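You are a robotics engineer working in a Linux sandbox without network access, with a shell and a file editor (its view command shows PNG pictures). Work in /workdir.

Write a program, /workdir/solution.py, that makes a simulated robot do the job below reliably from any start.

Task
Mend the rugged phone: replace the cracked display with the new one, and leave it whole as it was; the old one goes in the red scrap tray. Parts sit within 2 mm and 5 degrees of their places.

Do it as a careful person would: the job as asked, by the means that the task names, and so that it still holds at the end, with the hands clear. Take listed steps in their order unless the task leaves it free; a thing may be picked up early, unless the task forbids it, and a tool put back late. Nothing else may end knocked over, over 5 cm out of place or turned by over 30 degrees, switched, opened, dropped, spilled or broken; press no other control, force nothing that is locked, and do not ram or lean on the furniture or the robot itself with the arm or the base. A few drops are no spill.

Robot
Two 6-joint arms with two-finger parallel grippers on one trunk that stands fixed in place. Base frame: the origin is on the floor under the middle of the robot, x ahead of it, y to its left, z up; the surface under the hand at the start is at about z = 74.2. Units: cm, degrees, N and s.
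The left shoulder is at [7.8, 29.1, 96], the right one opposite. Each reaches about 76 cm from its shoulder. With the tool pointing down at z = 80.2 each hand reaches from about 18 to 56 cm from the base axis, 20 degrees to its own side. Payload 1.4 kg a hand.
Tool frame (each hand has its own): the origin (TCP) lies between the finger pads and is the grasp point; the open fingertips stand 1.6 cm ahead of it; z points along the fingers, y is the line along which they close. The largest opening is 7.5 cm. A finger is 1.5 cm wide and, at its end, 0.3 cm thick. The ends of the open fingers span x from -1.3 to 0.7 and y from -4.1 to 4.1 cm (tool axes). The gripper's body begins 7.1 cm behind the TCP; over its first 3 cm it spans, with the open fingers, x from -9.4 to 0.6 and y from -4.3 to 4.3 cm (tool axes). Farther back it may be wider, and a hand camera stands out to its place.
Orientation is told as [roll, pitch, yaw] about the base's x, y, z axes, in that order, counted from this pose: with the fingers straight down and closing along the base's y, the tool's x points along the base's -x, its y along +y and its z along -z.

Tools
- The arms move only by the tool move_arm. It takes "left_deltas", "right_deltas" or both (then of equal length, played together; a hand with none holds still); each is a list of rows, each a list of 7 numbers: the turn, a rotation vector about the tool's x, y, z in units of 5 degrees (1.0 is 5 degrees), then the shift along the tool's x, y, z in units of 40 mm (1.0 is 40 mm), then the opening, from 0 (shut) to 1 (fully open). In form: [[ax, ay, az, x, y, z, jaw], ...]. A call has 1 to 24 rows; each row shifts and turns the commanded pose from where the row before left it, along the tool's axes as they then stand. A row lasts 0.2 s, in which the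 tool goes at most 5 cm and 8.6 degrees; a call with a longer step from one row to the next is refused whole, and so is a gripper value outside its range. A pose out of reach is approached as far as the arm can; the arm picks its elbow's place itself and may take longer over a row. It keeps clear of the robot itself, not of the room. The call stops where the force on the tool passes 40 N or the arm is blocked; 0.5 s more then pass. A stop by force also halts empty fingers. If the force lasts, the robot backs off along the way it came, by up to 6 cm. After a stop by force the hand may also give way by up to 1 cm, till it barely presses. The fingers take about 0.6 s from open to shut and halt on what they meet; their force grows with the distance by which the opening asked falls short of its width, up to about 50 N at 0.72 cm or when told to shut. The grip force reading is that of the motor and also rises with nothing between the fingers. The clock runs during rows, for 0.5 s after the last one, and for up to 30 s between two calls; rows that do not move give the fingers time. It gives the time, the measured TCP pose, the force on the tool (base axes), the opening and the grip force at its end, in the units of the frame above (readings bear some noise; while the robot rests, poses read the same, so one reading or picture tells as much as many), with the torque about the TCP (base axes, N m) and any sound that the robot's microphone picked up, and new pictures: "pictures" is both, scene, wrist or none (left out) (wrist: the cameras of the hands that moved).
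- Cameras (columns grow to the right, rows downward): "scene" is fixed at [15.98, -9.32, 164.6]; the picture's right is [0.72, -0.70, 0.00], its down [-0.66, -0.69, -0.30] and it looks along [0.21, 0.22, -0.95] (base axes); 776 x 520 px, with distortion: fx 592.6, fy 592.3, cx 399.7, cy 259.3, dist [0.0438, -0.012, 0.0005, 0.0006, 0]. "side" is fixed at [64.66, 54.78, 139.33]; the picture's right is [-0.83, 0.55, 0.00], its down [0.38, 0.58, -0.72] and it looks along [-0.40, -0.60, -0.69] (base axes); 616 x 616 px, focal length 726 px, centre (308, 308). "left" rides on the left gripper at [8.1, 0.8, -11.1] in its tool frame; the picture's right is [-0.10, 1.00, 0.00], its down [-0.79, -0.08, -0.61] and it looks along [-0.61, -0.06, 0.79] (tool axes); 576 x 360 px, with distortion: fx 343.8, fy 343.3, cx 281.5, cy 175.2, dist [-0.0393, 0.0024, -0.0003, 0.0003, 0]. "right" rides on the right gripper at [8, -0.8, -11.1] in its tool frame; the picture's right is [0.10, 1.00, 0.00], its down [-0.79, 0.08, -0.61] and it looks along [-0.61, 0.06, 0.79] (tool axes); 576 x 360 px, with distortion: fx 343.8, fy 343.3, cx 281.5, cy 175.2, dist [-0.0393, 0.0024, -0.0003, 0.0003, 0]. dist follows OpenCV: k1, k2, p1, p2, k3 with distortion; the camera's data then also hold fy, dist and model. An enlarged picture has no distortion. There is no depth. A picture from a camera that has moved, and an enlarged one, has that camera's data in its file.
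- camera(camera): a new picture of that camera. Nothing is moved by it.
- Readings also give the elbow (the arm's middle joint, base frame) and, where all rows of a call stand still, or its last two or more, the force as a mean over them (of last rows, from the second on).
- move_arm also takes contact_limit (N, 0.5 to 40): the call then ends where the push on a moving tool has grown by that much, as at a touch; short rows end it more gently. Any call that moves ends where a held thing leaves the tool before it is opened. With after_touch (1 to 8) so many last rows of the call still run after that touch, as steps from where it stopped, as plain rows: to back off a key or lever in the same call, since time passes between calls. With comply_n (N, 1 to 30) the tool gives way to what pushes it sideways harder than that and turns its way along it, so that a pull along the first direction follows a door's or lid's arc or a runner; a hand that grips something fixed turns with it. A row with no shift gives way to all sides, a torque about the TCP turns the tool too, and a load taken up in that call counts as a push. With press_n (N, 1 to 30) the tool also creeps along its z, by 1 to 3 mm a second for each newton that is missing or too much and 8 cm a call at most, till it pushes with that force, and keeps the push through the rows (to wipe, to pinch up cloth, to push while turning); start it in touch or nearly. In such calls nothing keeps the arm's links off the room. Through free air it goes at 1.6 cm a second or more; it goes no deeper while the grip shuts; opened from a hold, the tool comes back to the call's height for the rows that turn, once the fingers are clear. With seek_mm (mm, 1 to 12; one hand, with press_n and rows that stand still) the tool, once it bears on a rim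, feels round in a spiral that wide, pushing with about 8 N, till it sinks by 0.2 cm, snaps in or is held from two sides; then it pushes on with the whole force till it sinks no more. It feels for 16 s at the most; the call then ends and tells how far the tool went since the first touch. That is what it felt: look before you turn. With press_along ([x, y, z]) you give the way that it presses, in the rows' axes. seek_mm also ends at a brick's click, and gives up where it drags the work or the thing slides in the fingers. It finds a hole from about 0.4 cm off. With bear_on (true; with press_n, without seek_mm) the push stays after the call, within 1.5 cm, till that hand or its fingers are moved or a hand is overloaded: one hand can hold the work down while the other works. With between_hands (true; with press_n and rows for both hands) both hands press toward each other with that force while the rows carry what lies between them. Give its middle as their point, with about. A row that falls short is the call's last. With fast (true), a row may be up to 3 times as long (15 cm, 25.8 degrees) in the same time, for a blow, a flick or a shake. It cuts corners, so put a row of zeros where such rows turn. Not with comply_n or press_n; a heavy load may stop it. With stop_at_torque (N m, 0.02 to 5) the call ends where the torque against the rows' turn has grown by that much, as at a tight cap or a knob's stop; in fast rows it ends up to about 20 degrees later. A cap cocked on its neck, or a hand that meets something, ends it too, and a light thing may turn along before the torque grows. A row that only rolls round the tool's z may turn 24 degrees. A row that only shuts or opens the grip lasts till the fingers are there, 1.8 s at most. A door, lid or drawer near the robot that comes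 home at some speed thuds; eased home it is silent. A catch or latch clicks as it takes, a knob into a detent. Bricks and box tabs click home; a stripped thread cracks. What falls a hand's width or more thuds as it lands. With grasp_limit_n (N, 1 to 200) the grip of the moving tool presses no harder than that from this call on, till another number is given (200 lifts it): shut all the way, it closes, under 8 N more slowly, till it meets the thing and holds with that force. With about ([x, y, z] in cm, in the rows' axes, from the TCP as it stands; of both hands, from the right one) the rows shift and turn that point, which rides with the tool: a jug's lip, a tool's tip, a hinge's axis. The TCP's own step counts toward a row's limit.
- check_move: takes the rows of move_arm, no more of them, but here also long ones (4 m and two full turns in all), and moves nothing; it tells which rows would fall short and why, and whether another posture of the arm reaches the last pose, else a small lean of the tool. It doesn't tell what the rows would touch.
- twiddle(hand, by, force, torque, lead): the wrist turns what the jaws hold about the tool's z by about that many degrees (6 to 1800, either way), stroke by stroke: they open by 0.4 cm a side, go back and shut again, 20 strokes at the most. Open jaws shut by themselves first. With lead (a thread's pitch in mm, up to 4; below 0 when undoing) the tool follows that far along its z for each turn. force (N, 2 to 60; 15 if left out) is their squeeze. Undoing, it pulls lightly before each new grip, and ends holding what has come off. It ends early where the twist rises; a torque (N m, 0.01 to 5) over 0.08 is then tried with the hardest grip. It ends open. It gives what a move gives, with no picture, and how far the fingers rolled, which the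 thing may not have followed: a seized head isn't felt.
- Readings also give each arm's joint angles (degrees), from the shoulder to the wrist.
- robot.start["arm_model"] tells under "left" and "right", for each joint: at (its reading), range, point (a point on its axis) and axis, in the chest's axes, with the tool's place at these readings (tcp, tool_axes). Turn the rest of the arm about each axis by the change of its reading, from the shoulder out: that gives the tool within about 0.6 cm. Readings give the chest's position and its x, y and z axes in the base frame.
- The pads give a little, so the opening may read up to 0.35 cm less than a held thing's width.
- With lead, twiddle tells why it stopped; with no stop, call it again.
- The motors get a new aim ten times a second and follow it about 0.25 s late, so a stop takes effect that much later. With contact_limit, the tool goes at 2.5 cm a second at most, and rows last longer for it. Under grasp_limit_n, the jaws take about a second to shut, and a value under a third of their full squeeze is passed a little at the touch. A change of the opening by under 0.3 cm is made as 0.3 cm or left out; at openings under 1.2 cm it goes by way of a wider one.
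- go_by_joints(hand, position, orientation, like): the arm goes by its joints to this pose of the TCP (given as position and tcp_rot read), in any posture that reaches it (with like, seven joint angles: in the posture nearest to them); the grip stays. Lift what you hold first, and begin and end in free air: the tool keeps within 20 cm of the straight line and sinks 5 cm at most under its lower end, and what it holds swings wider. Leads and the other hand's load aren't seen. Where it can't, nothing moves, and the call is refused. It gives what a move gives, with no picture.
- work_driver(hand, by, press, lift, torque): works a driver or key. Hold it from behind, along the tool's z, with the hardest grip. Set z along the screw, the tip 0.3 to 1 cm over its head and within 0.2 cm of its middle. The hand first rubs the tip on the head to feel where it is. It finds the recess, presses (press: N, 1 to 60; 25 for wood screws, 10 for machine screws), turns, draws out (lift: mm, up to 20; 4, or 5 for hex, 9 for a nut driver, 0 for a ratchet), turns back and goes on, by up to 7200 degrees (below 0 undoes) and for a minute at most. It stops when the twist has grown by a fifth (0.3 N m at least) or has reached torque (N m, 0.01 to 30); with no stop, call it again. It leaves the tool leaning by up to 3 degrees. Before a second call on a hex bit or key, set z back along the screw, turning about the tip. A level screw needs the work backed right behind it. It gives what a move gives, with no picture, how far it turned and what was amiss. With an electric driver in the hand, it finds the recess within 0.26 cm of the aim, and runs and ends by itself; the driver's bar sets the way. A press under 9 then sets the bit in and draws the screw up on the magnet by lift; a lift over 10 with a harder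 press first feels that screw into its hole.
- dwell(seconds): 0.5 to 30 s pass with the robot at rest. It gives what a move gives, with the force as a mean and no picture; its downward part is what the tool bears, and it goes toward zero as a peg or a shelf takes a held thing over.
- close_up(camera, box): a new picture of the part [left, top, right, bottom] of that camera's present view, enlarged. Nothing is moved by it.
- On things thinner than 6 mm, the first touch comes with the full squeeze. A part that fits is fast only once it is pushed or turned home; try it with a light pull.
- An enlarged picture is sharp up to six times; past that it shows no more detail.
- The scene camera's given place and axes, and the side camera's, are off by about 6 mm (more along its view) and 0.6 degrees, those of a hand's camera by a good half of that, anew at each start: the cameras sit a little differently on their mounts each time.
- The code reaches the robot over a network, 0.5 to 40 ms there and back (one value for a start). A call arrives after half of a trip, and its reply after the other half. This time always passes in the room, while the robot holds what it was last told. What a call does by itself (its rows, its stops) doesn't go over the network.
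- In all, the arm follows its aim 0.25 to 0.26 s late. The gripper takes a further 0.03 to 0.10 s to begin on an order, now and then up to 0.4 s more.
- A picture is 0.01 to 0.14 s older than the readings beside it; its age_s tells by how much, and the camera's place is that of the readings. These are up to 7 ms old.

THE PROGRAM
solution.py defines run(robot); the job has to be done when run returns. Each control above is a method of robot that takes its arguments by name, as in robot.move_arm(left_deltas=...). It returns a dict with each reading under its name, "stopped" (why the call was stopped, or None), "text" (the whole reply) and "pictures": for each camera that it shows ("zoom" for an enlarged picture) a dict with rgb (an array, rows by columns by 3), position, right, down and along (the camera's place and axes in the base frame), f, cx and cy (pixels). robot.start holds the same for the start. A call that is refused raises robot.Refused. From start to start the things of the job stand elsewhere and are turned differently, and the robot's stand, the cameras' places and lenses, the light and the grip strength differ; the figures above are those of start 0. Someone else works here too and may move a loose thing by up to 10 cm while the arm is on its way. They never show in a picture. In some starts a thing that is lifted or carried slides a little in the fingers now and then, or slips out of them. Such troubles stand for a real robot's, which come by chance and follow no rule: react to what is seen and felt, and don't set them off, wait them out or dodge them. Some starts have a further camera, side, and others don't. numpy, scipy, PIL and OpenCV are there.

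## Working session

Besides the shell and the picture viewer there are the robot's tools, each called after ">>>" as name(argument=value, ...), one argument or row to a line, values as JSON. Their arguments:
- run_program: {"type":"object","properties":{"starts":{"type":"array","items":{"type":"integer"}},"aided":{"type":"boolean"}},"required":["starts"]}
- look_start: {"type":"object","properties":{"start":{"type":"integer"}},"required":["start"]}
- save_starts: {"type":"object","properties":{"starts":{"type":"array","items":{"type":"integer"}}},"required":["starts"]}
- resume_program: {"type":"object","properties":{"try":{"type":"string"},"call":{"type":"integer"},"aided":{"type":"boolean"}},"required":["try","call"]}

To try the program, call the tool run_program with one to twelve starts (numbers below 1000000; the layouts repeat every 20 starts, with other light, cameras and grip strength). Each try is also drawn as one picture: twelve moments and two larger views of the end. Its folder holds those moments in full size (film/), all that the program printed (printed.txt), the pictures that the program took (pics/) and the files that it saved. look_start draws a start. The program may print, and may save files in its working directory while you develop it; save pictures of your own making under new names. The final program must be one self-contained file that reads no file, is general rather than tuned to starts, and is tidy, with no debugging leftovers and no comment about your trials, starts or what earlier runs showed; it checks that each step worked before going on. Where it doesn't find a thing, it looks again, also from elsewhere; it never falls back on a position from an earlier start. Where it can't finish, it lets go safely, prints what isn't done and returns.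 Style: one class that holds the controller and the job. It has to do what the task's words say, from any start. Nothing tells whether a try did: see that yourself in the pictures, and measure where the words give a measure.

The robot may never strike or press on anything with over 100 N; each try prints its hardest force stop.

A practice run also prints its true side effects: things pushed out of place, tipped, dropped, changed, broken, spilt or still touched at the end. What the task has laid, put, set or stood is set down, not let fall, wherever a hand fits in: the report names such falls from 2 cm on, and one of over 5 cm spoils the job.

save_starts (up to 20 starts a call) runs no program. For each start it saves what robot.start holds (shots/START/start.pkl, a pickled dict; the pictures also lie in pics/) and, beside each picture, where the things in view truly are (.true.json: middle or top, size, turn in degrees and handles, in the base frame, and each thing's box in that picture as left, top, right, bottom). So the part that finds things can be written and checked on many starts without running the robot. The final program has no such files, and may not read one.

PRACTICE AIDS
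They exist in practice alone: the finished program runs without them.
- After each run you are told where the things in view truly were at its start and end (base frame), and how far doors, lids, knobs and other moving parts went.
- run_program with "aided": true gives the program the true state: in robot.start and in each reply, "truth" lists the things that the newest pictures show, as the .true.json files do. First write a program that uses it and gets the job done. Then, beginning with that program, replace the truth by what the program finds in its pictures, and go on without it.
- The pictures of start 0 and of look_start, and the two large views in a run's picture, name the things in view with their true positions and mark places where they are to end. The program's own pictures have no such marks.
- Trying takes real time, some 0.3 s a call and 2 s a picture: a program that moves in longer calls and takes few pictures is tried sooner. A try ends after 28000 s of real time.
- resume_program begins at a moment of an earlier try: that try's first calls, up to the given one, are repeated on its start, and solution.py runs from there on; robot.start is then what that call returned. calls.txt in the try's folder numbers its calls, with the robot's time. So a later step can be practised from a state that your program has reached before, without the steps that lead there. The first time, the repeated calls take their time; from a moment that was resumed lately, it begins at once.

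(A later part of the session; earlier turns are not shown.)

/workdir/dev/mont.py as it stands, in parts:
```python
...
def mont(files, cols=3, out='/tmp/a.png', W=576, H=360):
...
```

```bash
cd /workdir; cat dev/vis0.py; cat dev/geo1.py
```

```text
import numpy as np, cv2
from scipy.spatial.transform import Rotation as Rot
def T_of(p, R=None):
    T = np.eye(4); T[:3, 3] = p
    if R is not None: T[:3, :3] = R
    return T
def inv(T): return T_of(-T[:3, :3].T @ T[:3, 3], T[:3, :3].T)
def app(T, X): return np.asarray(X) @ T[:3, :3].T + T[:3, 3]
def twist(v): return T_of(v[:3], Rot.from_rotvec(v[3:], degrees=True).as_matrix())
def untwist(T): return np.r_[T[:3, 3], Rot.from_matrix(T[:3, :3]).as_rotvec(degrees=True)]
COLOUR = dict(mat=(118,138,120), blue=(38,61,102), yellow=(148,151,44), orange=(203,97,28), grey=(88,90,88),
              black=(20,20,20), glass=(18,18,18), metal=(150,152,150), finger=(42,42,42), red=(140,55,50), body=(55,57,58), white=(200,200,195), pcb=(30,90,50))
MATS = list(COLOUR)
def feat(rgb):
    l = np.log(np.asarray(rgb, np.float32)+14)
    return np.stack([0.6*l.mean(-1), l[..., 0]-l[..., 1], (l[..., 0]+l[..., 1])/2-l[..., 2]], -1)
FEAT = feat([COLOUR[m] for m in MATS])
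ANG = np.arange(16)*np.pi/8
NORMALS = np.r_[np.c_[np.cos(ANG), np.sin(ANG), 0*ANG], [[0, 0, 1], [0, 0, -1]]]
class Solid:
    def __init__(s, mat, x, y, z, r=0., track=True):
        s.mat = MATS.index(mat); s.track = track
        s.c = np.array([np.mean(x), np.mean(y), np.mean(z)]); s.h = np.array([np.ptp(x), np.ptp(y), np.ptp(z)])/2; s.r = r
        s.n = NORMALS
        s.d = s.n @ s.c + np.abs(s.n) @ (s.h-[r, r, 0]) + np.r_[np.full(16, r), 0, 0]
    def counts(s, step): return [max(1, int(2*(s.h[0]-s.r)/step)) if s.h[0]-s.r > .05 else 0, max(1, int(2*(s.h[1]-s.r)/step)) if s.h[1]-s.r > .05 else 0, int(np.ceil(s.r*1.57/step*1.5))]
    def edges(s, cnt):
        a, b = s.h[0]-s.r, s.h[1]-s.r; P = []; N = []
        for k in range(4):
            n = np.array([np.cos(k*np.pi/2), np.sin(k*np.pi/2)]).round(); t = np.array([-n[1], n[0]])
            out, half, m = (a, b, cnt[1]) if k % 2 == 0 else (b, a, cnt[0])
            for u in (np.arange(m)+.5)/max(m, 1)*2-1: P.append(n*(out+s.r)+t*half*u); N.append(n)
            for u in (np.arange(cnt[2])+.5)/max(cnt[2], 1)*np.pi/2:
                v = n*np.cos(u)+t*np.sin(u); P.append(n*out+t*half+v*s.r); N.append(v)
        P = np.array(P); N = np.array(N); one = np.ones(len(P))
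        X = np.r_[np.c_[P, one*s.h[2]], np.c_[P, -one*s.h[2]]]+s.c
        T = np.c_[-N[:, 1], N[:, 0], 0*one]
        return X, np.r_[T, T]
class Hull:
    track = False
    def __init__(s, mat, pts):
        from scipy.spatial import ConvexHull
        e = np.unique(ConvexHull(pts).equations.round(5), axis=0); e = np.resize(e, (18, 4))
        s.mat = MATS.index(mat); s.n = e[:, :3]; s.d = -e[:, 3]
def fingers(w, m=0.12):
    out = []
    for sg in (1, -1):
        lv = [(1.6+m, -.45, .3), (0.2, -1.75, .65), (-2., -3.7, 1.7), (-7.1, -9.4, 4.2)]
        for a, b in zip(lv, lv[1:]):
            out.append(Hull('finger', [[x, sg*y, z] for z, x0, th in (a, b) for x in (x0-m, .65+m) for y in (w/2-m, w/2+th+m)]))
    out.append(Solid('finger', (-9.6, .8), (-6, 6), (-12, -6.5), track=False))
    return out
class View:
    def __init__(s, p):
        rgb = p['rgb']; s.f = p['f']; s.c = np.array([p['cx'], p['cy']])-.5
        if 'dist' in p:
            K = np.array([[s.f, 0, s.c[0]], [0, p['fy'], s.c[1]], [0, 0, 1]]); K2 = K.copy(); K2[1, 1] = s.f
            rgb = cv2.undistort(rgb, K, np.array(p['dist']), None, K2)
        s.rgb = rgb.astype(np.float32); s.size = np.array(rgb.shape[1::-1])
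        s.T = T_of(p['position'], Rot.from_matrix(np.c_[p['right'], p['down'], p['along']]).as_matrix())
    def px(s, Xc): return Xc[..., :2]/Xc[..., 2:]*s.f+s.c
    def rays(s, uv): return np.c_[(uv-s.c)/s.f, np.ones(len(uv))]
    def at(s, uv):
        m = uv.astype(np.float32)
        return cv2.remap(s.rgb, m[..., 0], m[..., 1], cv2.INTER_LINEAR, borderMode=cv2.BORDER_REPLICATE)
def cast(view, scene, uv):
    """scene: list of (solids, pose in the camera). Returns depth, solid number, material, face."""
    D = view.rays(uv).astype(np.float32); best = np.full(len(uv), 1e3); who = np.full(len(uv), -1); mat = np.zeros(len(uv), int); face = mat.copy(); k = 0
    for solids, T in scene:
        for so in solids:
            n = so.n @ T[:3, :3].T; d = so.d+n @ T[:3, 3]
            den = D @ n.T.astype(np.float32); den[den == 0] = 1e-9; t = d.astype(np.float32)/den
            en = np.where(den < 0, t, -1e3); f = en.argmax(1); t0 = en.max(1); t1 = np.where(den > 0, t, 1e3).min(1)
            hit = (t0 < t1) & (t0 > 0) & (t0 < best-1e-3)
            best[hit] = t0[hit]; who[hit] = k; mat[hit] = so.mat; face[hit] = f[hit]; k += 1
    return best, who, mat, face
def samples(view, scene, body, step=.25, cnts=None, wide=3.5):
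    solids, T = scene[body]; k0 = sum(len(s[0]) for s in scene[:body])
    X = []; TT = []; own = []
    for i, so in enumerate(solids):
        if so.track:
            x, t = so.edges(so.counts(step)); X.append(x); TT.append(t); own += [k0+i]*len(x)
    X = np.concatenate(X); TT = np.concatenate(TT); own = np.array(own); idx = np.arange(len(X))
    Xc = app(T, X); uv = view.px(Xc); tg = view.px(app(T, X+.01*TT))-uv
    ok = (Xc[:, 2] > 1) & (uv > 5).all(1) & (uv < view.size-6).all(1)
    X, Xc, uv, tg, own, idx = X[ok], Xc[ok], uv[ok], tg[ok], own[ok], idx[ok]
    if not len(X): return None
    tg /= np.linalg.norm(tg, axis=1)[:, None]+1e-9; nr = np.c_[-tg[:, 1], tg[:, 0]]
    offs = np.array([-wide, -1., 1., wide])
    dep, who, mat, face = [a.reshape(4, -1) for a in cast(view, scene, (uv+offs[:, None, None]*nr).reshape(-1, 2))]
    near = (who[1:3] == own) & (np.abs(dep[1:3]-Xc[:, 2]) < .12+4*Xc[:, 2]/view.f)
    fi = MATS.index('finger')
    ok = near.any(0) & (mat[0] == mat[1]) & (mat[2] == mat[3]) & (mat[1] != mat[2]) & (mat != fi).all(0)
    ok &= np.linalg.norm(FEAT[mat[2]]-FEAT[mat[1]], axis=1) > .2
    return dict(X=X[ok], uv=uv[ok], nr=nr[ok], a=mat[1][ok], b=mat[2][ok], idx=idx[ok])
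def measure(view, S, reach):
    t = np.arange(-reach-4, reach+4.01, .5); nr = S['nr']; tg = np.c_[nr[:, 1], -nr[:, 0]]
    base = S['uv'][:, None]+t[None, :, None]*nr[:, None]
    prof = sum(view.at(base+k*tg[:, None]) for k in (-1.5, 0, 1.5))/3
    F = feat(prof); e = FEAT[S['b']]-FEAT[S['a']]; size = np.linalg.norm(e, axis=1); e = e/size[:, None]
    G = F[:, 8:]-F[:, :-8]; G = G[:, 4:-4]; tt = t[8:-8]
    pr = np.einsum('ntk,nk->nt', G, e); cs = pr/(np.linalg.norm(G, axis=2)+1e-3)
    sc = np.sqrt(np.clip(pr/size[:, None], 0, 1.5))*np.clip(cs, 0, 1)**3
    j = (sc*(1-.35*(tt/reach)**2)).argmax(1); n = np.arange(len(j)); q = sc[n, j]
    for _ in range(2):
        w = prof[n[:, None], np.clip(j[:, None]+8+np.arange(-6, 7), 0, len(t)-1)]
        A = w[:, :2].mean(1); B = w[:, -2:].mean(1); d = B-A
        u = np.einsum('ntk,nk->nt', w-A[:, None], d)/((d*d).sum(1)[:, None]+1e-3)
        off = t[np.clip(j+8, 0, len(t)-1)]+(.5-np.clip(u[:, 1:-1], -.2, 1.2)).sum(1)*.5
        j = np.clip(np.round((off-tt[0])*2).astype(int), 0, len(tt)-1)
    return S['uv']+off[:, None]*nr, q
def solve(view, S, M, q, T, prior, scale, pivot):
    T0, sd = prior
    for it in range(6):
        Xc = app(T, S['X']); r = ((view.px(Xc)-M)*S['nr']).sum(1)
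        g = np.c_[S['nr'], -(S['nr']*Xc[:, :2]).sum(1)/Xc[:, 2]]*view.f/Xc[:, 2:]; g = g @ T[:3, :3]
        J = np.c_[g, np.cross(S['X']-pivot, g)*np.pi/180]
        w = (q > .35)*q/(1+(r/scale)**2)**2/max(scale, .7)**2
        e = untwist(T_of(-pivot) @ inv(T0) @ T @ T_of(pivot))
        H = J.T @ (J*w[:, None])+np.diag(1/sd**2)
        d = -np.linalg.solve(H, J.T @ (w*r)+e/sd**2)
        T = T @ T_of(pivot) @ twist(d) @ T_of(-pivot)
    return T, r, H
def coarse(view, S, reach):
    k = 3; small = cv2.GaussianBlur(feat(cv2.resize(view.rgb, None, fx=1/k, fy=1/k, interpolation=cv2.INTER_AREA)), (0, 0), .8)
    g = np.arange(-reach, reach+1, k); sh = np.stack(np.meshgrid(g, g), -1).reshape(-1, 2)
    sel = np.linspace(0, len(S['uv'])-1, min(150, len(S['uv']))).astype(int); uv, nr = S['uv'][sel], S['nr'][sel]
    e = FEAT[S['b'][sel]]-FEAT[S['a'][sel]]; size = np.linalg.norm(e, axis=1); e /= size[:, None]
    def at(o):
        m = ((uv[None]+sh[:, None]+o*nr+.5)/k-.5).astype(np.float32)
        return cv2.remap(small, m[..., 0], m[..., 1], cv2.INTER_LINEAR, borderMode=cv2.BORDER_REPLICATE)
    G = at(5)-at(-5); pr = (G*e).sum(2); cs = pr/(np.linalg.norm(G, axis=2)+.02)
    sc = (np.sqrt(np.clip(pr/size, 0, 1))*np.clip(cs, 0, 1)**3).mean(1)
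    return sh[sc.argmax()], sc.max()
def draw(view, S, M=None, q=None, im=None, z=1):
    if im is None: im = cv2.resize(view.rgb.astype(np.uint8)[:, :, ::-1], None, fx=z, fy=z, interpolation=cv2.INTER_CUBIC)
    for i, u in enumerate(S['uv']):
        good = M is None or (q[i] > .35 and abs((M[i]-u) @ S['nr'][i]) < 1)
        cv2.circle(im, tuple(np.round(((u+.5)*z-.5)*16).astype(int)), 14, (0, 255, 0) if good else (255, 0, 255), -1, cv2.LINE_AA, 4)
    return im
import sys; sys.path.insert(0,'/workdir/dev')
from vis0 import *; from base import rpy2R, R2rpy; from mont import mont
import pickle
from scipy.optimize import least_squares
np.set_printoptions(precision=2,suppress=True,linewidth=150)
G=dict(px=9.3,py=4.65,pz=.8,pr=.7,wx=4.95,wy=2.25,by=3.0,bz0=2.4,bz=3.1,ux0=5.75,ux1=7.45,uy=3.3,uz=3.65,uzl=2.25,bodyy=2.85,bodyz=1.4,kx=7.7,ky=3.35,kx0=5.7,kz=1.9)
def model(g):
    S=[Solid('blue',(-g['px'],g['px']),(-g['py'],g['py']),(0,g['pz']),g['pr']),
       Solid('black',(-7.2,7.2),(-g['bodyy'],g['bodyy']),(g['bodyz'],2.4),.5),
       Solid('black',(-5,5),(-2,2),(.5,1.5),track=False),
       Solid('glass',(-5.2,5.2),(-2.5,2.5),(2.4,2.9),track=False)]
    for s in (1,-1):
        S+=[Solid('yellow',(-7.2,7.2),(s*g['wy'],s*g['by']),(2.92,g['bz'])),Solid('yellow',(-7.2,7.2),(s*2.87,s*g['by']),(g['bz0'],2.92)),Solid('yellow',(s*g['wx'],s*7.2),(-2.5,2.5),(2.92,g['bz']))]
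        m='orange' if s>0 else 'grey'
        S+=[Solid(m,(s*g['ux0'],s*g['ux1']),(-g['uy'],g['uy']),(3.1,g['uz']),.15)]
        for t in (1,-1):
            S+=[Solid(m,(s*g['ux0'],s*g['ux1']),(t*3.05,t*g['uy']),(g['uzl'],3.1),track=False)]
            S+=[Solid('black',(s*g['kx0'],s*g['kx']),(t*2.9,t*g['ky']),(g['pz'],g['kz'])),Solid('black',(s*7.3,s*g['kx']),(t*1.4,t*g['ky']),(g['pz'],g['kz'])),Solid('metal',(s*8.3,s*8.9),(t*3.65,t*4.25),(.8,.95),.3,track=False)]
    return S
def load(run,names):
    L={l['tag']:l for l in pickle.load(open(run+'/log.pkl','rb')) if 'pic' in l}; out=[]
    for n in names:
        l=L[n]; v=View(dict(l['pic'],rgb=cv2.imread(f'{run}/{n}.png')[:,:,::-1])); v.last=l['last']; v.name=n; v.cam=l['cam']
        if v.cam in('left','right'):
            v.tool=T_of(l['last'][v.cam+'_position'],rpy2R(l['last'][v.cam+'_tcp_rot'])); v.fing=(fingers(l['last'][v.cam+'_gripper_width'],.4),inv(v.T)@v.tool)
        out.append(v)
    return out
def track(v,sol,T,first=True):
    pr=(T,np.array([2,2,2,5,5,5.]))
    if first:
        S=samples(v,[(sol,T),v.fing],0); sh,sc=coarse(v,S,60)
        T=T_of([0,0,0],Rot.from_rotvec([-sh[1]/v.f,sh[0]/v.f,0]).as_matrix())@T
    for reach in ((20,12,6,3,3) if first else (4,3)):
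        S=samples(v,[(sol,T),v.fing],0); M,q=measure(v,S,reach); T,r,H=solve(v,S,M,q,T,pr,max(1,reach/2.5),np.zeros(3))
    S=samples(v,[(sol,T),v.fing],0); M,q=measure(v,S,3)
    return T,S,M,q
if __name__=='__main__':
    V=load('/workdir/runs/007_start15',[f'v{i}z' for i in range(9)]); W=T_of([38,4.5,74.2])
    Ts=[inv(v.T)@W for v in V]
    free=[k for k in G if k not in('by','bz')]
    for rnd in range(4):
        sol=model(G); R=[track(v,sol,T,rnd==0) for v,T in zip(V,Ts)]; Ts=[r[0] for r in R]
        cn=[s.counts(.25) for s in sol]
        def res(x):
            g=dict(G,**dict(zip(free,x))); X=np.concatenate([s.edges(c)[0] for s,c in zip(model(g),cn) if s.track]); o=[]
            for i,(v,(T,S,M,q)) in enumerate(zip(V,R)):
                o.append(((v.px(app(T@twist(x[len(free)+6*i:][:6]),X[S['idx']]))-M)*S['nr']).sum(1)*(q>.4))
            return np.concatenate(o+[(x[:len(free)]-[G[k] for k in free])*2])
        s=least_squares(res,np.r_[[G[k] for k in free],np.zeros(6*len(V))],loss='cauchy',f_scale=.6,max_nfev=12)
        G.update(zip(free,s.x)); Ts=[T@twist(s.x[len(free)+6*i:][:6]) for i,T in enumerate(Ts)]
        print({k:round(float(a),3) for k,a in G.items()},np.median(np.abs(s.fun)))
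    ims=[]
    for v,T in zip(V,Ts):
        T,S,M,q=track(v,model(G),T,False); ims.append(draw(v,S,M,q))
        tool=W@inv(T)@inv(v.T)@v.tool
        print(v.name,'dp',tool[:3,3]-v.tool[:3,3],'dr',Rot.from_matrix(tool[:3,:3]@v.tool[:3,:3].T).as_rotvec(degrees=True),v.last['left_joint angles'])
    mont(ims)
```

```bash
cd /workdir; cat dev/fing.py; cat dev/mont.py; cat dev/plot.py; sed -n '/def qest/,$p' solution.py
```

```text
import sys; sys.path.insert(0,'/workdir/dev')
from geo1 import *
F=dict(y0=0.,bx=-.45,bz=1.55,cx=-1.6,cy=0.,az=1.55,dy=.27,ey=.62)
def fmodel(g,w):
    X=[];T=[];side=[]
    for sg in (1,-1):
        A=[.6,g['y0'],g['az']];B=[g['bx'],g['y0'],g['bz']];C=[g['cx'],g['cy'],.2];D=[.65,g['dy'],1.55];E=[.65,g['ey'],0.]
        top0=[.62,.14,1.6];top1=[.62,.22,1.6]
        for a,b,n,lo in ((C,B,8,.1),(B,A,8,.15),(top0,top1,4,0.1),(D,E,12,.1)):
            a=(np.array(a)+[0,w/2,0])*[1,sg,1];b=(np.array(b)+[0,w/2,0])*[1,sg,1]
            for u in np.linspace(lo,1-lo,n): X.append(a+u*(b-a));T.append((b-a)*sg)
    return np.array(X),np.array(T)
def fsamples(v,T,g,w):
    X,tg=fmodel(g,w); uv=v.px(app(T,X)); t=v.px(app(T,X+.01*tg))-uv; t/=np.linalg.norm(t,axis=1)[:,None]
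    n=len(X); return dict(X=X,uv=uv,nr=np.c_[t[:,1],-t[:,0]],a=np.full(n,MATS.index('finger')),b=np.zeros(n,int))
def fmeasure(v,S,reach):
    R=[measure(v,dict(S,b=S['b']*0+MATS.index(m)),reach) for m in('mat','blue','yellow','red','white')]
    q=np.array([r[1] for r in R]); k=q.argmax(0); n=np.arange(len(k))
    inside=(S['uv']>6).all(1)&(S['uv']<v.size-6).all(1)
    return np.array([r[0] for r in R])[k,n],q[k,n]*inside
sets=[]
for s in (15,1,19):
    for h in('left','right'):
        V=load(f'/workdir/runs/008_start{s}',[h+x for x in('1.0','0.7','0.4','a','b')])
        for v in V: v.w=v.last[h+'_gripper_width']
        T0=inv(V[0].T)@V[0].tool; v=V[1]
        S=fsamples(v,T0,F,v.w); sh,sc=coarse(v,S,45)
        T=T_of([sh[0]/v.f*15,sh[1]/v.f*15,0])@T0
        for reach in (14,8,4):
            S=fsamples(v,T,F,v.w); M,q=fmeasure(v,S,reach); T,r,H=solve(v,S,M,q,T,(T0,np.array([.5,.5,.5,.3,.3,.3])),reach/2.5,np.zeros(3))
        sets.append([V,T0,T])
keys=list(F)
for rnd,reach in enumerate((8,6,4,4)):
    obs=[]
    for V,T0,T in sets:
        o=[]
        for v in V:
            S=fsamples(v,T,F,v.w); M,q=fmeasure(v,S,reach if v.f<1000 else reach*2); o.append((v,S,M,q))
        obs.append(o)
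    def res(x):
        g=dict(zip(keys,x)); out=[(x[:len(keys)]-[F[k] for k in keys])*3]
        for i,((V,T0,T),o) in enumerate(zip(sets,obs)):
            T=T@twist(x[len(keys)+6*i:][:6]); out.append(untwist(inv(T0)@T)[3:]/.35)
            for v,S,M,q in o: out.append(((v.px(app(T,fmodel(g,v.w)[0]))-M)*S['nr']).sum(1)*(q>.4)*800/v.f)
        return np.concatenate(out)
    s=least_squares(res,np.r_[[F[k] for k in keys],np.zeros(6*len(sets))],loss='soft_l1',f_scale=.7,max_nfev=15)
    F.update(zip(keys,s.x))
    for i,e in enumerate(sets): e[2]=e[2]@twist(s.x[len(keys)+6*i:][:6])
    print({k:round(float(a),3) for k,a in F.items()},np.percentile(np.abs(s.fun[s.fun!=0]),[50,90]))
for (V,T0,T),o in zip(sets,obs):
    print(untwist(inv(T0)@T),[v.w for v in V])
    for v,S,M,q in o[:3]:
        T2,r,H=solve(v,S,M,q,T,(T0,np.array([.5,.5,.5,.2,.2,.2])),1,np.array([0,0,1.6])); print('      ',app(inv(T),app(T2,[0,0,1.6])),(q>.4).sum(),end='')
    print()
mont([draw(*obs[i][j]) for i in(0,3) for j in (1,3,4)])
import sys, cv2, numpy as np
def mont(files, cols=3, out='/tmp/a.png', W=576, H=360):
    ims=[]
    for f in files:
        im = cv2.imread(f) if isinstance(f,str) else f
        s=min(W/im.shape[1],H/im.shape[0])
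        if abs(s-1)>0.01: im=cv2.resize(im,None,fx=s,fy=s,interpolation=cv2.INTER_AREA if s<1 else cv2.INTER_CUBIC)
        c=np.zeros((H,W,3),np.uint8); im=im[:H,:W]; c[:im.shape[0],:im.shape[1]]=im
        if isinstance(f,str): cv2.putText(c,f.split('/')[-1][:-4],(3,12),0,0.45,(0,255,255),1)
        ims.append(c)
    while len(ims)%cols: ims.append(ims[0]*0)
    cv2.imwrite(out,np.vstack([np.hstack(ims[i:i+cols]) for i in range(0,len(ims),cols)]))
if __name__=='__main__':
    mont(sys.argv[2:],int(sys.argv[1]))
import cv2, numpy as np
COL=[(200,0,0),(0,140,0),(0,0,220),(0,150,200),(200,0,200),(120,120,0),(0,0,0)]
def panel(series,title='',W=500,H=300,lines=True):
    im=np.full((H,W,3),255,np.uint8)
    X=np.concatenate([np.asarray(s[0],float) for s in series]);Y=np.concatenate([np.asarray(s[1],float) for s in series])
    x0,x1,y0,y1=X.min(),X.max()+1e-9,Y.min(),Y.max()+1e-9
    f=lambda x,y:(int(45+(x-x0)/(x1-x0)*(W-55)),int(H-20-(y-y0)/(y1-y0)*(H-40)))
    for t in np.linspace(0,1,5):
        y=y0+t*(y1-y0);cv2.line(im,f(x0,y),f(x1,y),(225,)*3);cv2.putText(im,f'{y:.2f}',(0,f(x0,y)[1]+4),0,.35,(0,0,0))
        x=x0+t*(x1-x0);cv2.line(im,f(x,y0),f(x,y1),(225,)*3);cv2.putText(im,f'{x:.2f}',(f(x,y0)[0]-15,H-5),0,.35,(0,0,0))
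    for k,s in enumerate(series):
        P=[f(a,b) for a,b in zip(s[0],s[1])]
        for i,p in enumerate(P):
            cv2.circle(im,p,2,COL[k%7],-1)
            if lines and i: cv2.line(im,P[i-1],p,COL[k%7],1)
    cv2.putText(im,title,(50,12),0,.45,(0,0,0))
    return im
def grid(ps,cols=3,out='/tmp/a.png'):
    while len(ps)%cols: ps.append(ps[0]*0+255)
    cv2.imwrite(out,np.vstack([np.hstack(ps[i:i+cols]) for i in range(0,len(ps),cols)]))
def qest(K, rep, h):
    qr=np.array(rep[h+'_joint angles'])[JI]; q=qr.copy()
    p=np.array(rep[h+'_position']); R=rpy2R(rep[h+'_tcp_rot'])
    for _ in range(2):
        F,J=K.fk(q,True)
        e=np.r_[p-F[:3,3],Rot.from_matrix(R@F[:3,:3].T).as_rotvec(degrees=True)]
        w=np.r_[[6.]*3,[1.]*3]
        q+=np.linalg.lstsq(np.r_[J*w[:,None],np.eye(6)],np.r_[e*w,qr-q],rcond=None)[0]
    return q
def run(robot):
    d = Dev(robot); K = Kin(robot.start,'left'); h='left'
    d.go('right', [([28,-38,97],None,None)], 'away')
    d.go('left', [([35,4.5,90],rpy2R([0,0,0]),None),([35,4.5,81.5],None,None)], 'above')
    q0 = K.ik(T_of(*d.cmd[h]), np.array(d.last['left_joint angles'])[JI])
    data=[]; rng=np.random.default_rng(1)
    D=np.array([.6,1.,.9,.5,.6,.7])
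    def send(qs, tag):
        rows=d.rows(h,[(T[:3,3],T[:3,:3],None) for T in map(K.fk,qs)],5,8.5)
        qb=qest(K,d.last,h)
        d.last=robot.move_arm(left_deltas=rows)
        data.append(dict(tag=tag,qs=np.array(qs),qb=qb,q=qest(K,d.last,h),rep={k:v for k,v in d.last.items() if k not in('pictures','truth')},q0=q0))
    one=np.array([1,-1,1,-1,1,1.])
    Dd=np.array([.6,1.5,1.,.5,.7,.6])
    for i in range(120):
        c=q0+(rng.uniform(-1,1,6)*0.4 if i>=10 else 0)
        back=c-one*(2*Dd+1.2)
        n=1 if i<65 else 3
        send([(back+qest(K,d.last,h))/2]+[back]*3+[back+(c-back)*(k+1)/n for k in range(n)]+[c]*5,'s')
    pickle.dump(data,open('data.pkl','wb')); d.save()
```

```bash
cd /workdir; ls runs/007_start15 runs/009_start15 start0/pics; cat shots/0/*scene*.true.json 2>/dev/null | head -c 5000; ls shots/0
```

```text
runs/007_start15:
calls.txt
f0.png
f1.png
f2.png
film
film.png
log.pkl
pics
printed.txt
solution.py
v0.png
v0z.png
v1.png
v1z.png
v2.png
v2z.png
v3.png
v3z.png
v4.png
v4z.png
v5.png
v5z.png
v6.png
v6z.png
v7.png
v7z.png
v8.png
v8z.png

runs/009_start15:
calls.txt
data.pkl
film
film.png
log.pkl
p0.png
p10.png
p100.png
p101.png
p102.png
p103.png
p104.png
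p105.png
p106.png
p107.png
p108.png
p109.png
p110.png
p111.png
p112.png
p113.png
p114.png
p115.png
p120.png
p125.png
p130.png
p135.png
p140.png
p145.png
p15.png
p20.png
p25.png
p30.png
p35.png
p40.png
p45.png
p5.png
p50.png
p55.png
p60.png
p65.png
p70.png
p75.png
p80.png
p85.png
p90.png
p95.png
pics
printed.txt
solution.py

start0/pics:
000_left.json
000_left.png
000_right.json
000_right.png
000_scene.json
000_scene.png
000_side.json
000_side.png
pics
start.pkl
```

View /workdir/start0/pics/000_scene.png

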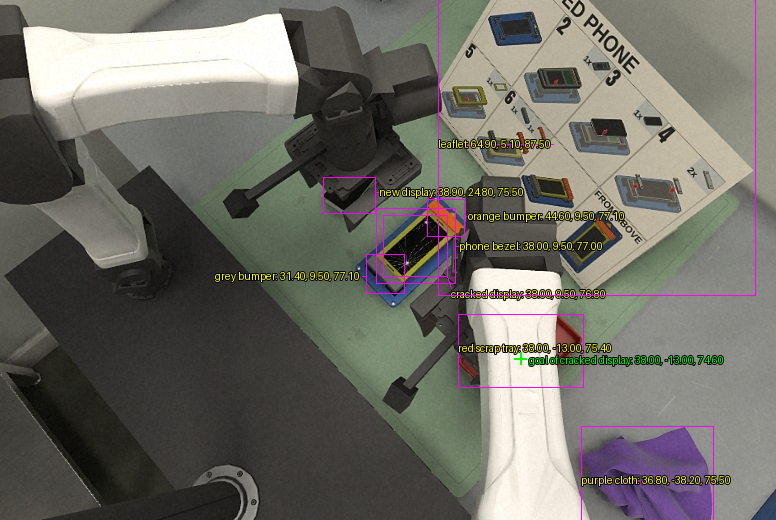

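```bash
cd /workdir; rm -f /tmp/a.png; python3 dev/mont.py 3 runs/007_start15/v?z.png; ls runs/00[2-6]*/ ; ls shots/0/pics; cat shots/0/pics/*scene*.true.json | head -c 3000
```

```text
runs/002_start15/:
calls.txt
film
film.png
l1.png
l2.png
l3.png
l5.png
l6.png
leaf.png
nd.png
ph.png
pics
printed.txt
side.png
solution.py

runs/003_start15/:
a0.png
a0z.png
a1.png
a1z.png
a2.png
a2s.png
a2z.png
calls.txt
film
film.png
log.pkl
pics
printed.txt
solution.py

runs/004_start15/:
calls.txt
film
film.png
pics
printed.txt
solution.py

runs/005_start15/:
calls.txt
data.pkl
film
film.png
pics
printed.txt
solution.py

runs/006_start15/:
calls.txt
data.pkl
film
film.png
pics
printed.txt
solution.py
000_left.json
000_left.png
000_left.true.json
000_right.json
000_right.png
000_right.true.json
000_scene.json
000_scene.png
000_scene.true.json
000_side.json
000_side.png
000_side.true.json
{"time_s": 0.0, "things": [{"name": "rugged phone body", "centre": [38.0, 9.5, 76.3], "size": [5.7, 14.4, 1.5], "yaw": -90.0, "tilt": 0, "foot_top_z": [75.6, 77.1]}, {"name": "new display", "centre": [38.9, 24.8, 75.5], "size": [5.0, 11.3, 0.5], "yaw": -80.0, "tilt": 0, "foot_top_z": [75.3, 75.8], "box": [323, 177, 375, 213]}, {"name": "phone bezel", "centre": [38.0, 9.5, 77.0], "size": [6.0, 14.4, 0.7], "yaw": -90.0, "tilt": 0, "foot_top_z": [76.6, 77.3], "box": [376, 208, 455, 283]}, {"name": "orange bumper", "centre": [44.6, 9.5, 77.1], "size": [6.6, 1.7, 1.4], "yaw": -90.0, "tilt": 0, "foot_top_z": [76.4, 77.9], "box": [427, 199, 464, 236]}, {"name": "grey bumper", "centre": [31.4, 9.5, 77.1], "size": [6.6, 1.7, 1.4], "yaw": -90.0, "tilt": 0, "foot_top_z": [76.4, 77.9], "box": [366, 254, 404, 293]}, {"name": "cracked display", "centre": [38.0, 9.5, 76.8], "size": [5.0, 11.3, 0.5], "yaw": -90.0, "tilt":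 0, "foot_top_z": [76.6, 77.1], "box": [383, 215, 447, 276]}, {"name": "scrap", "top": [38.0, -13.0, 74.6], "size": [10.4, 15.4], "yaw": -90.0}, {"name": "red scrap tray", "centre": [38.0, -13.0, 75.4], "size": [11.0, 16.0, 2.4], "yaw": -90.0, "tilt": 0, "foot_top_z": [74.2, 76.6], "box": [458, 314, 583, 387]}, {"name": "screen rest", "centre": [38.9, 24.8, 74.7], "size": [4.0, 6.8, 1.1], "yaw": -83.0, "tilt": 0, "foot_top_z": [74.2, 75.3]}, {"name": "purple cloth", "centre": [36.8, -38.2, 75.5], "corners": [[31.2, -48.6, 74.1], [36.8, -49.6, 74.1], [47.6, -37.1, 74.1], [33.5, -29.2, 75.2]], "top_z": 79.0, "own_corners": [[40.0, -31.5, 74.2], [33.7, -36.9, 74.1], [31.2, -48.6, 74.1], [47.6, -37.1, 74.1]], "lies_open": 0.25, "box": [581, 426, 713, 530]}, {"name": "leaflet", "centre": [64.9, 5.1, 87.5], "size": [42.0, 19.3, 26.5], "yaw": -99.0, "tilt": 0, "foot_top_z": [74.2, 100.7], "box": [438, -11, 755, 295]}]}
```

View /tmp/a.png

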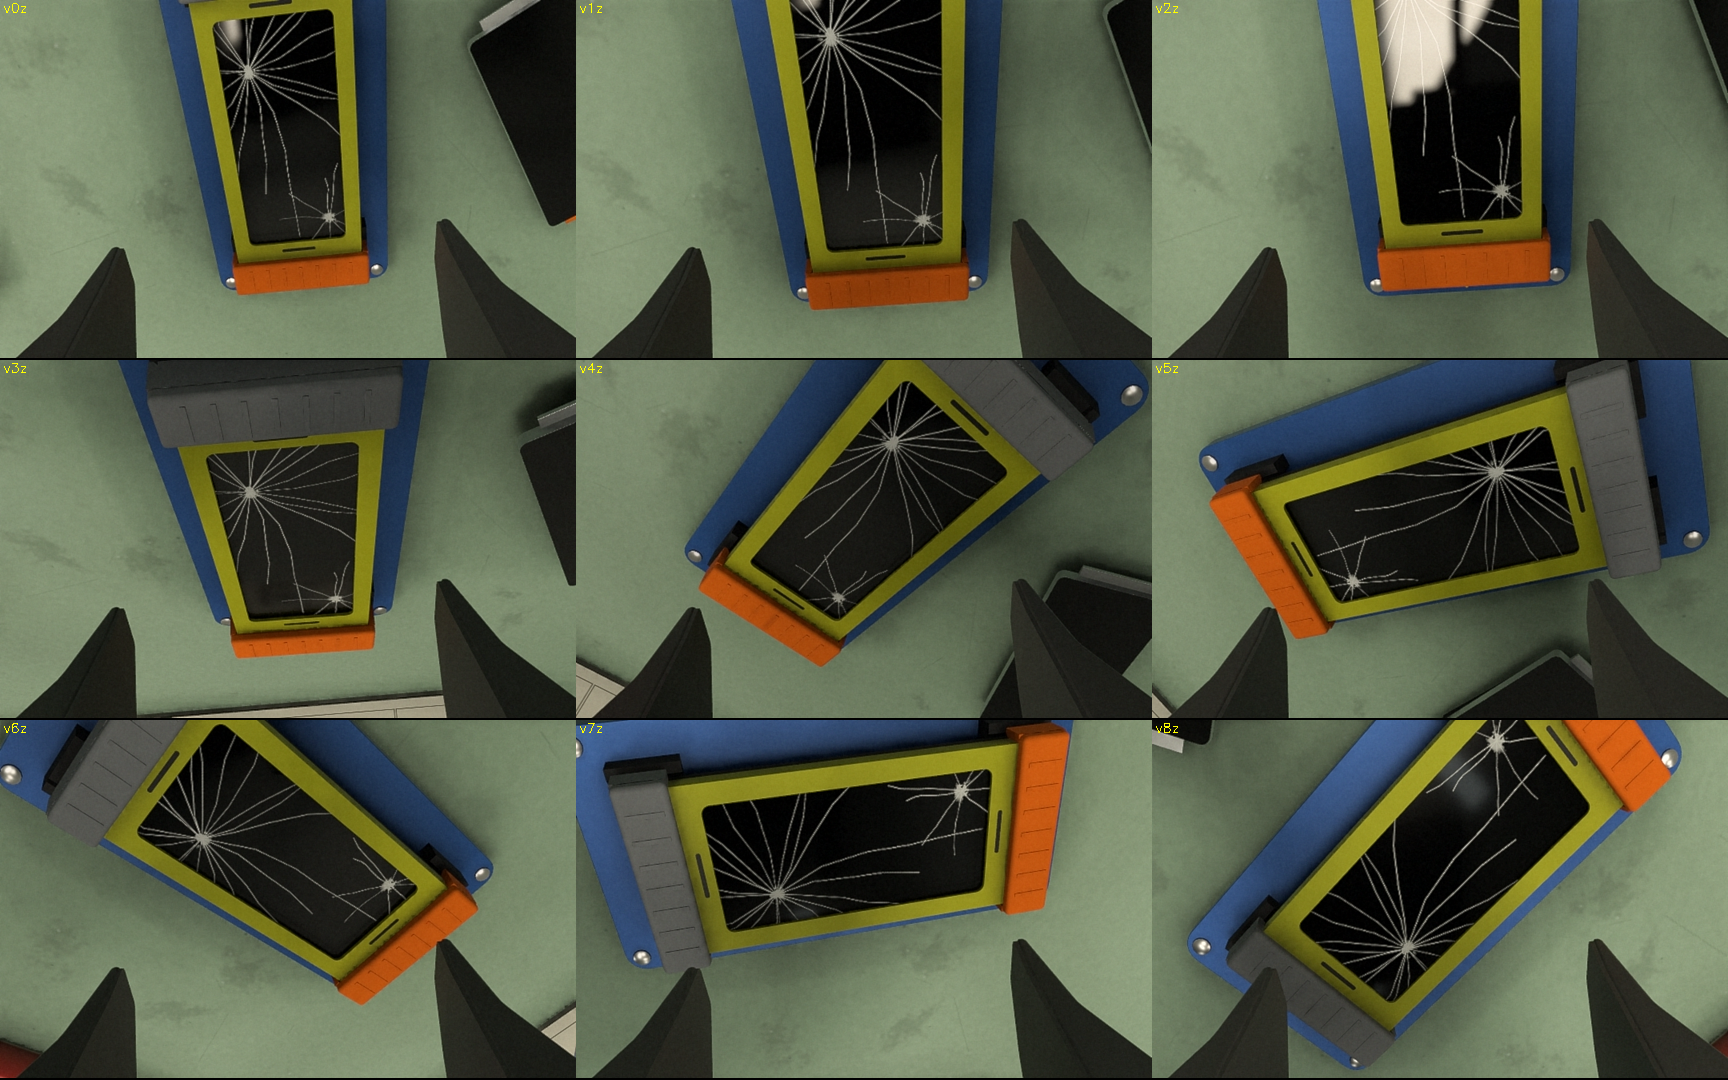

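```bash
cd /workdir; rm -f /tmp/a.png; python3 -c "
import sys; sys.path.insert(0,'dev')
from mont import mont
mont(['runs/002_start15/'+n+'.png' for n in 'l1 l2 l3 l5 l6 leaf'.split()],3,W=640,H=480)"
```

```text
(no output)
```

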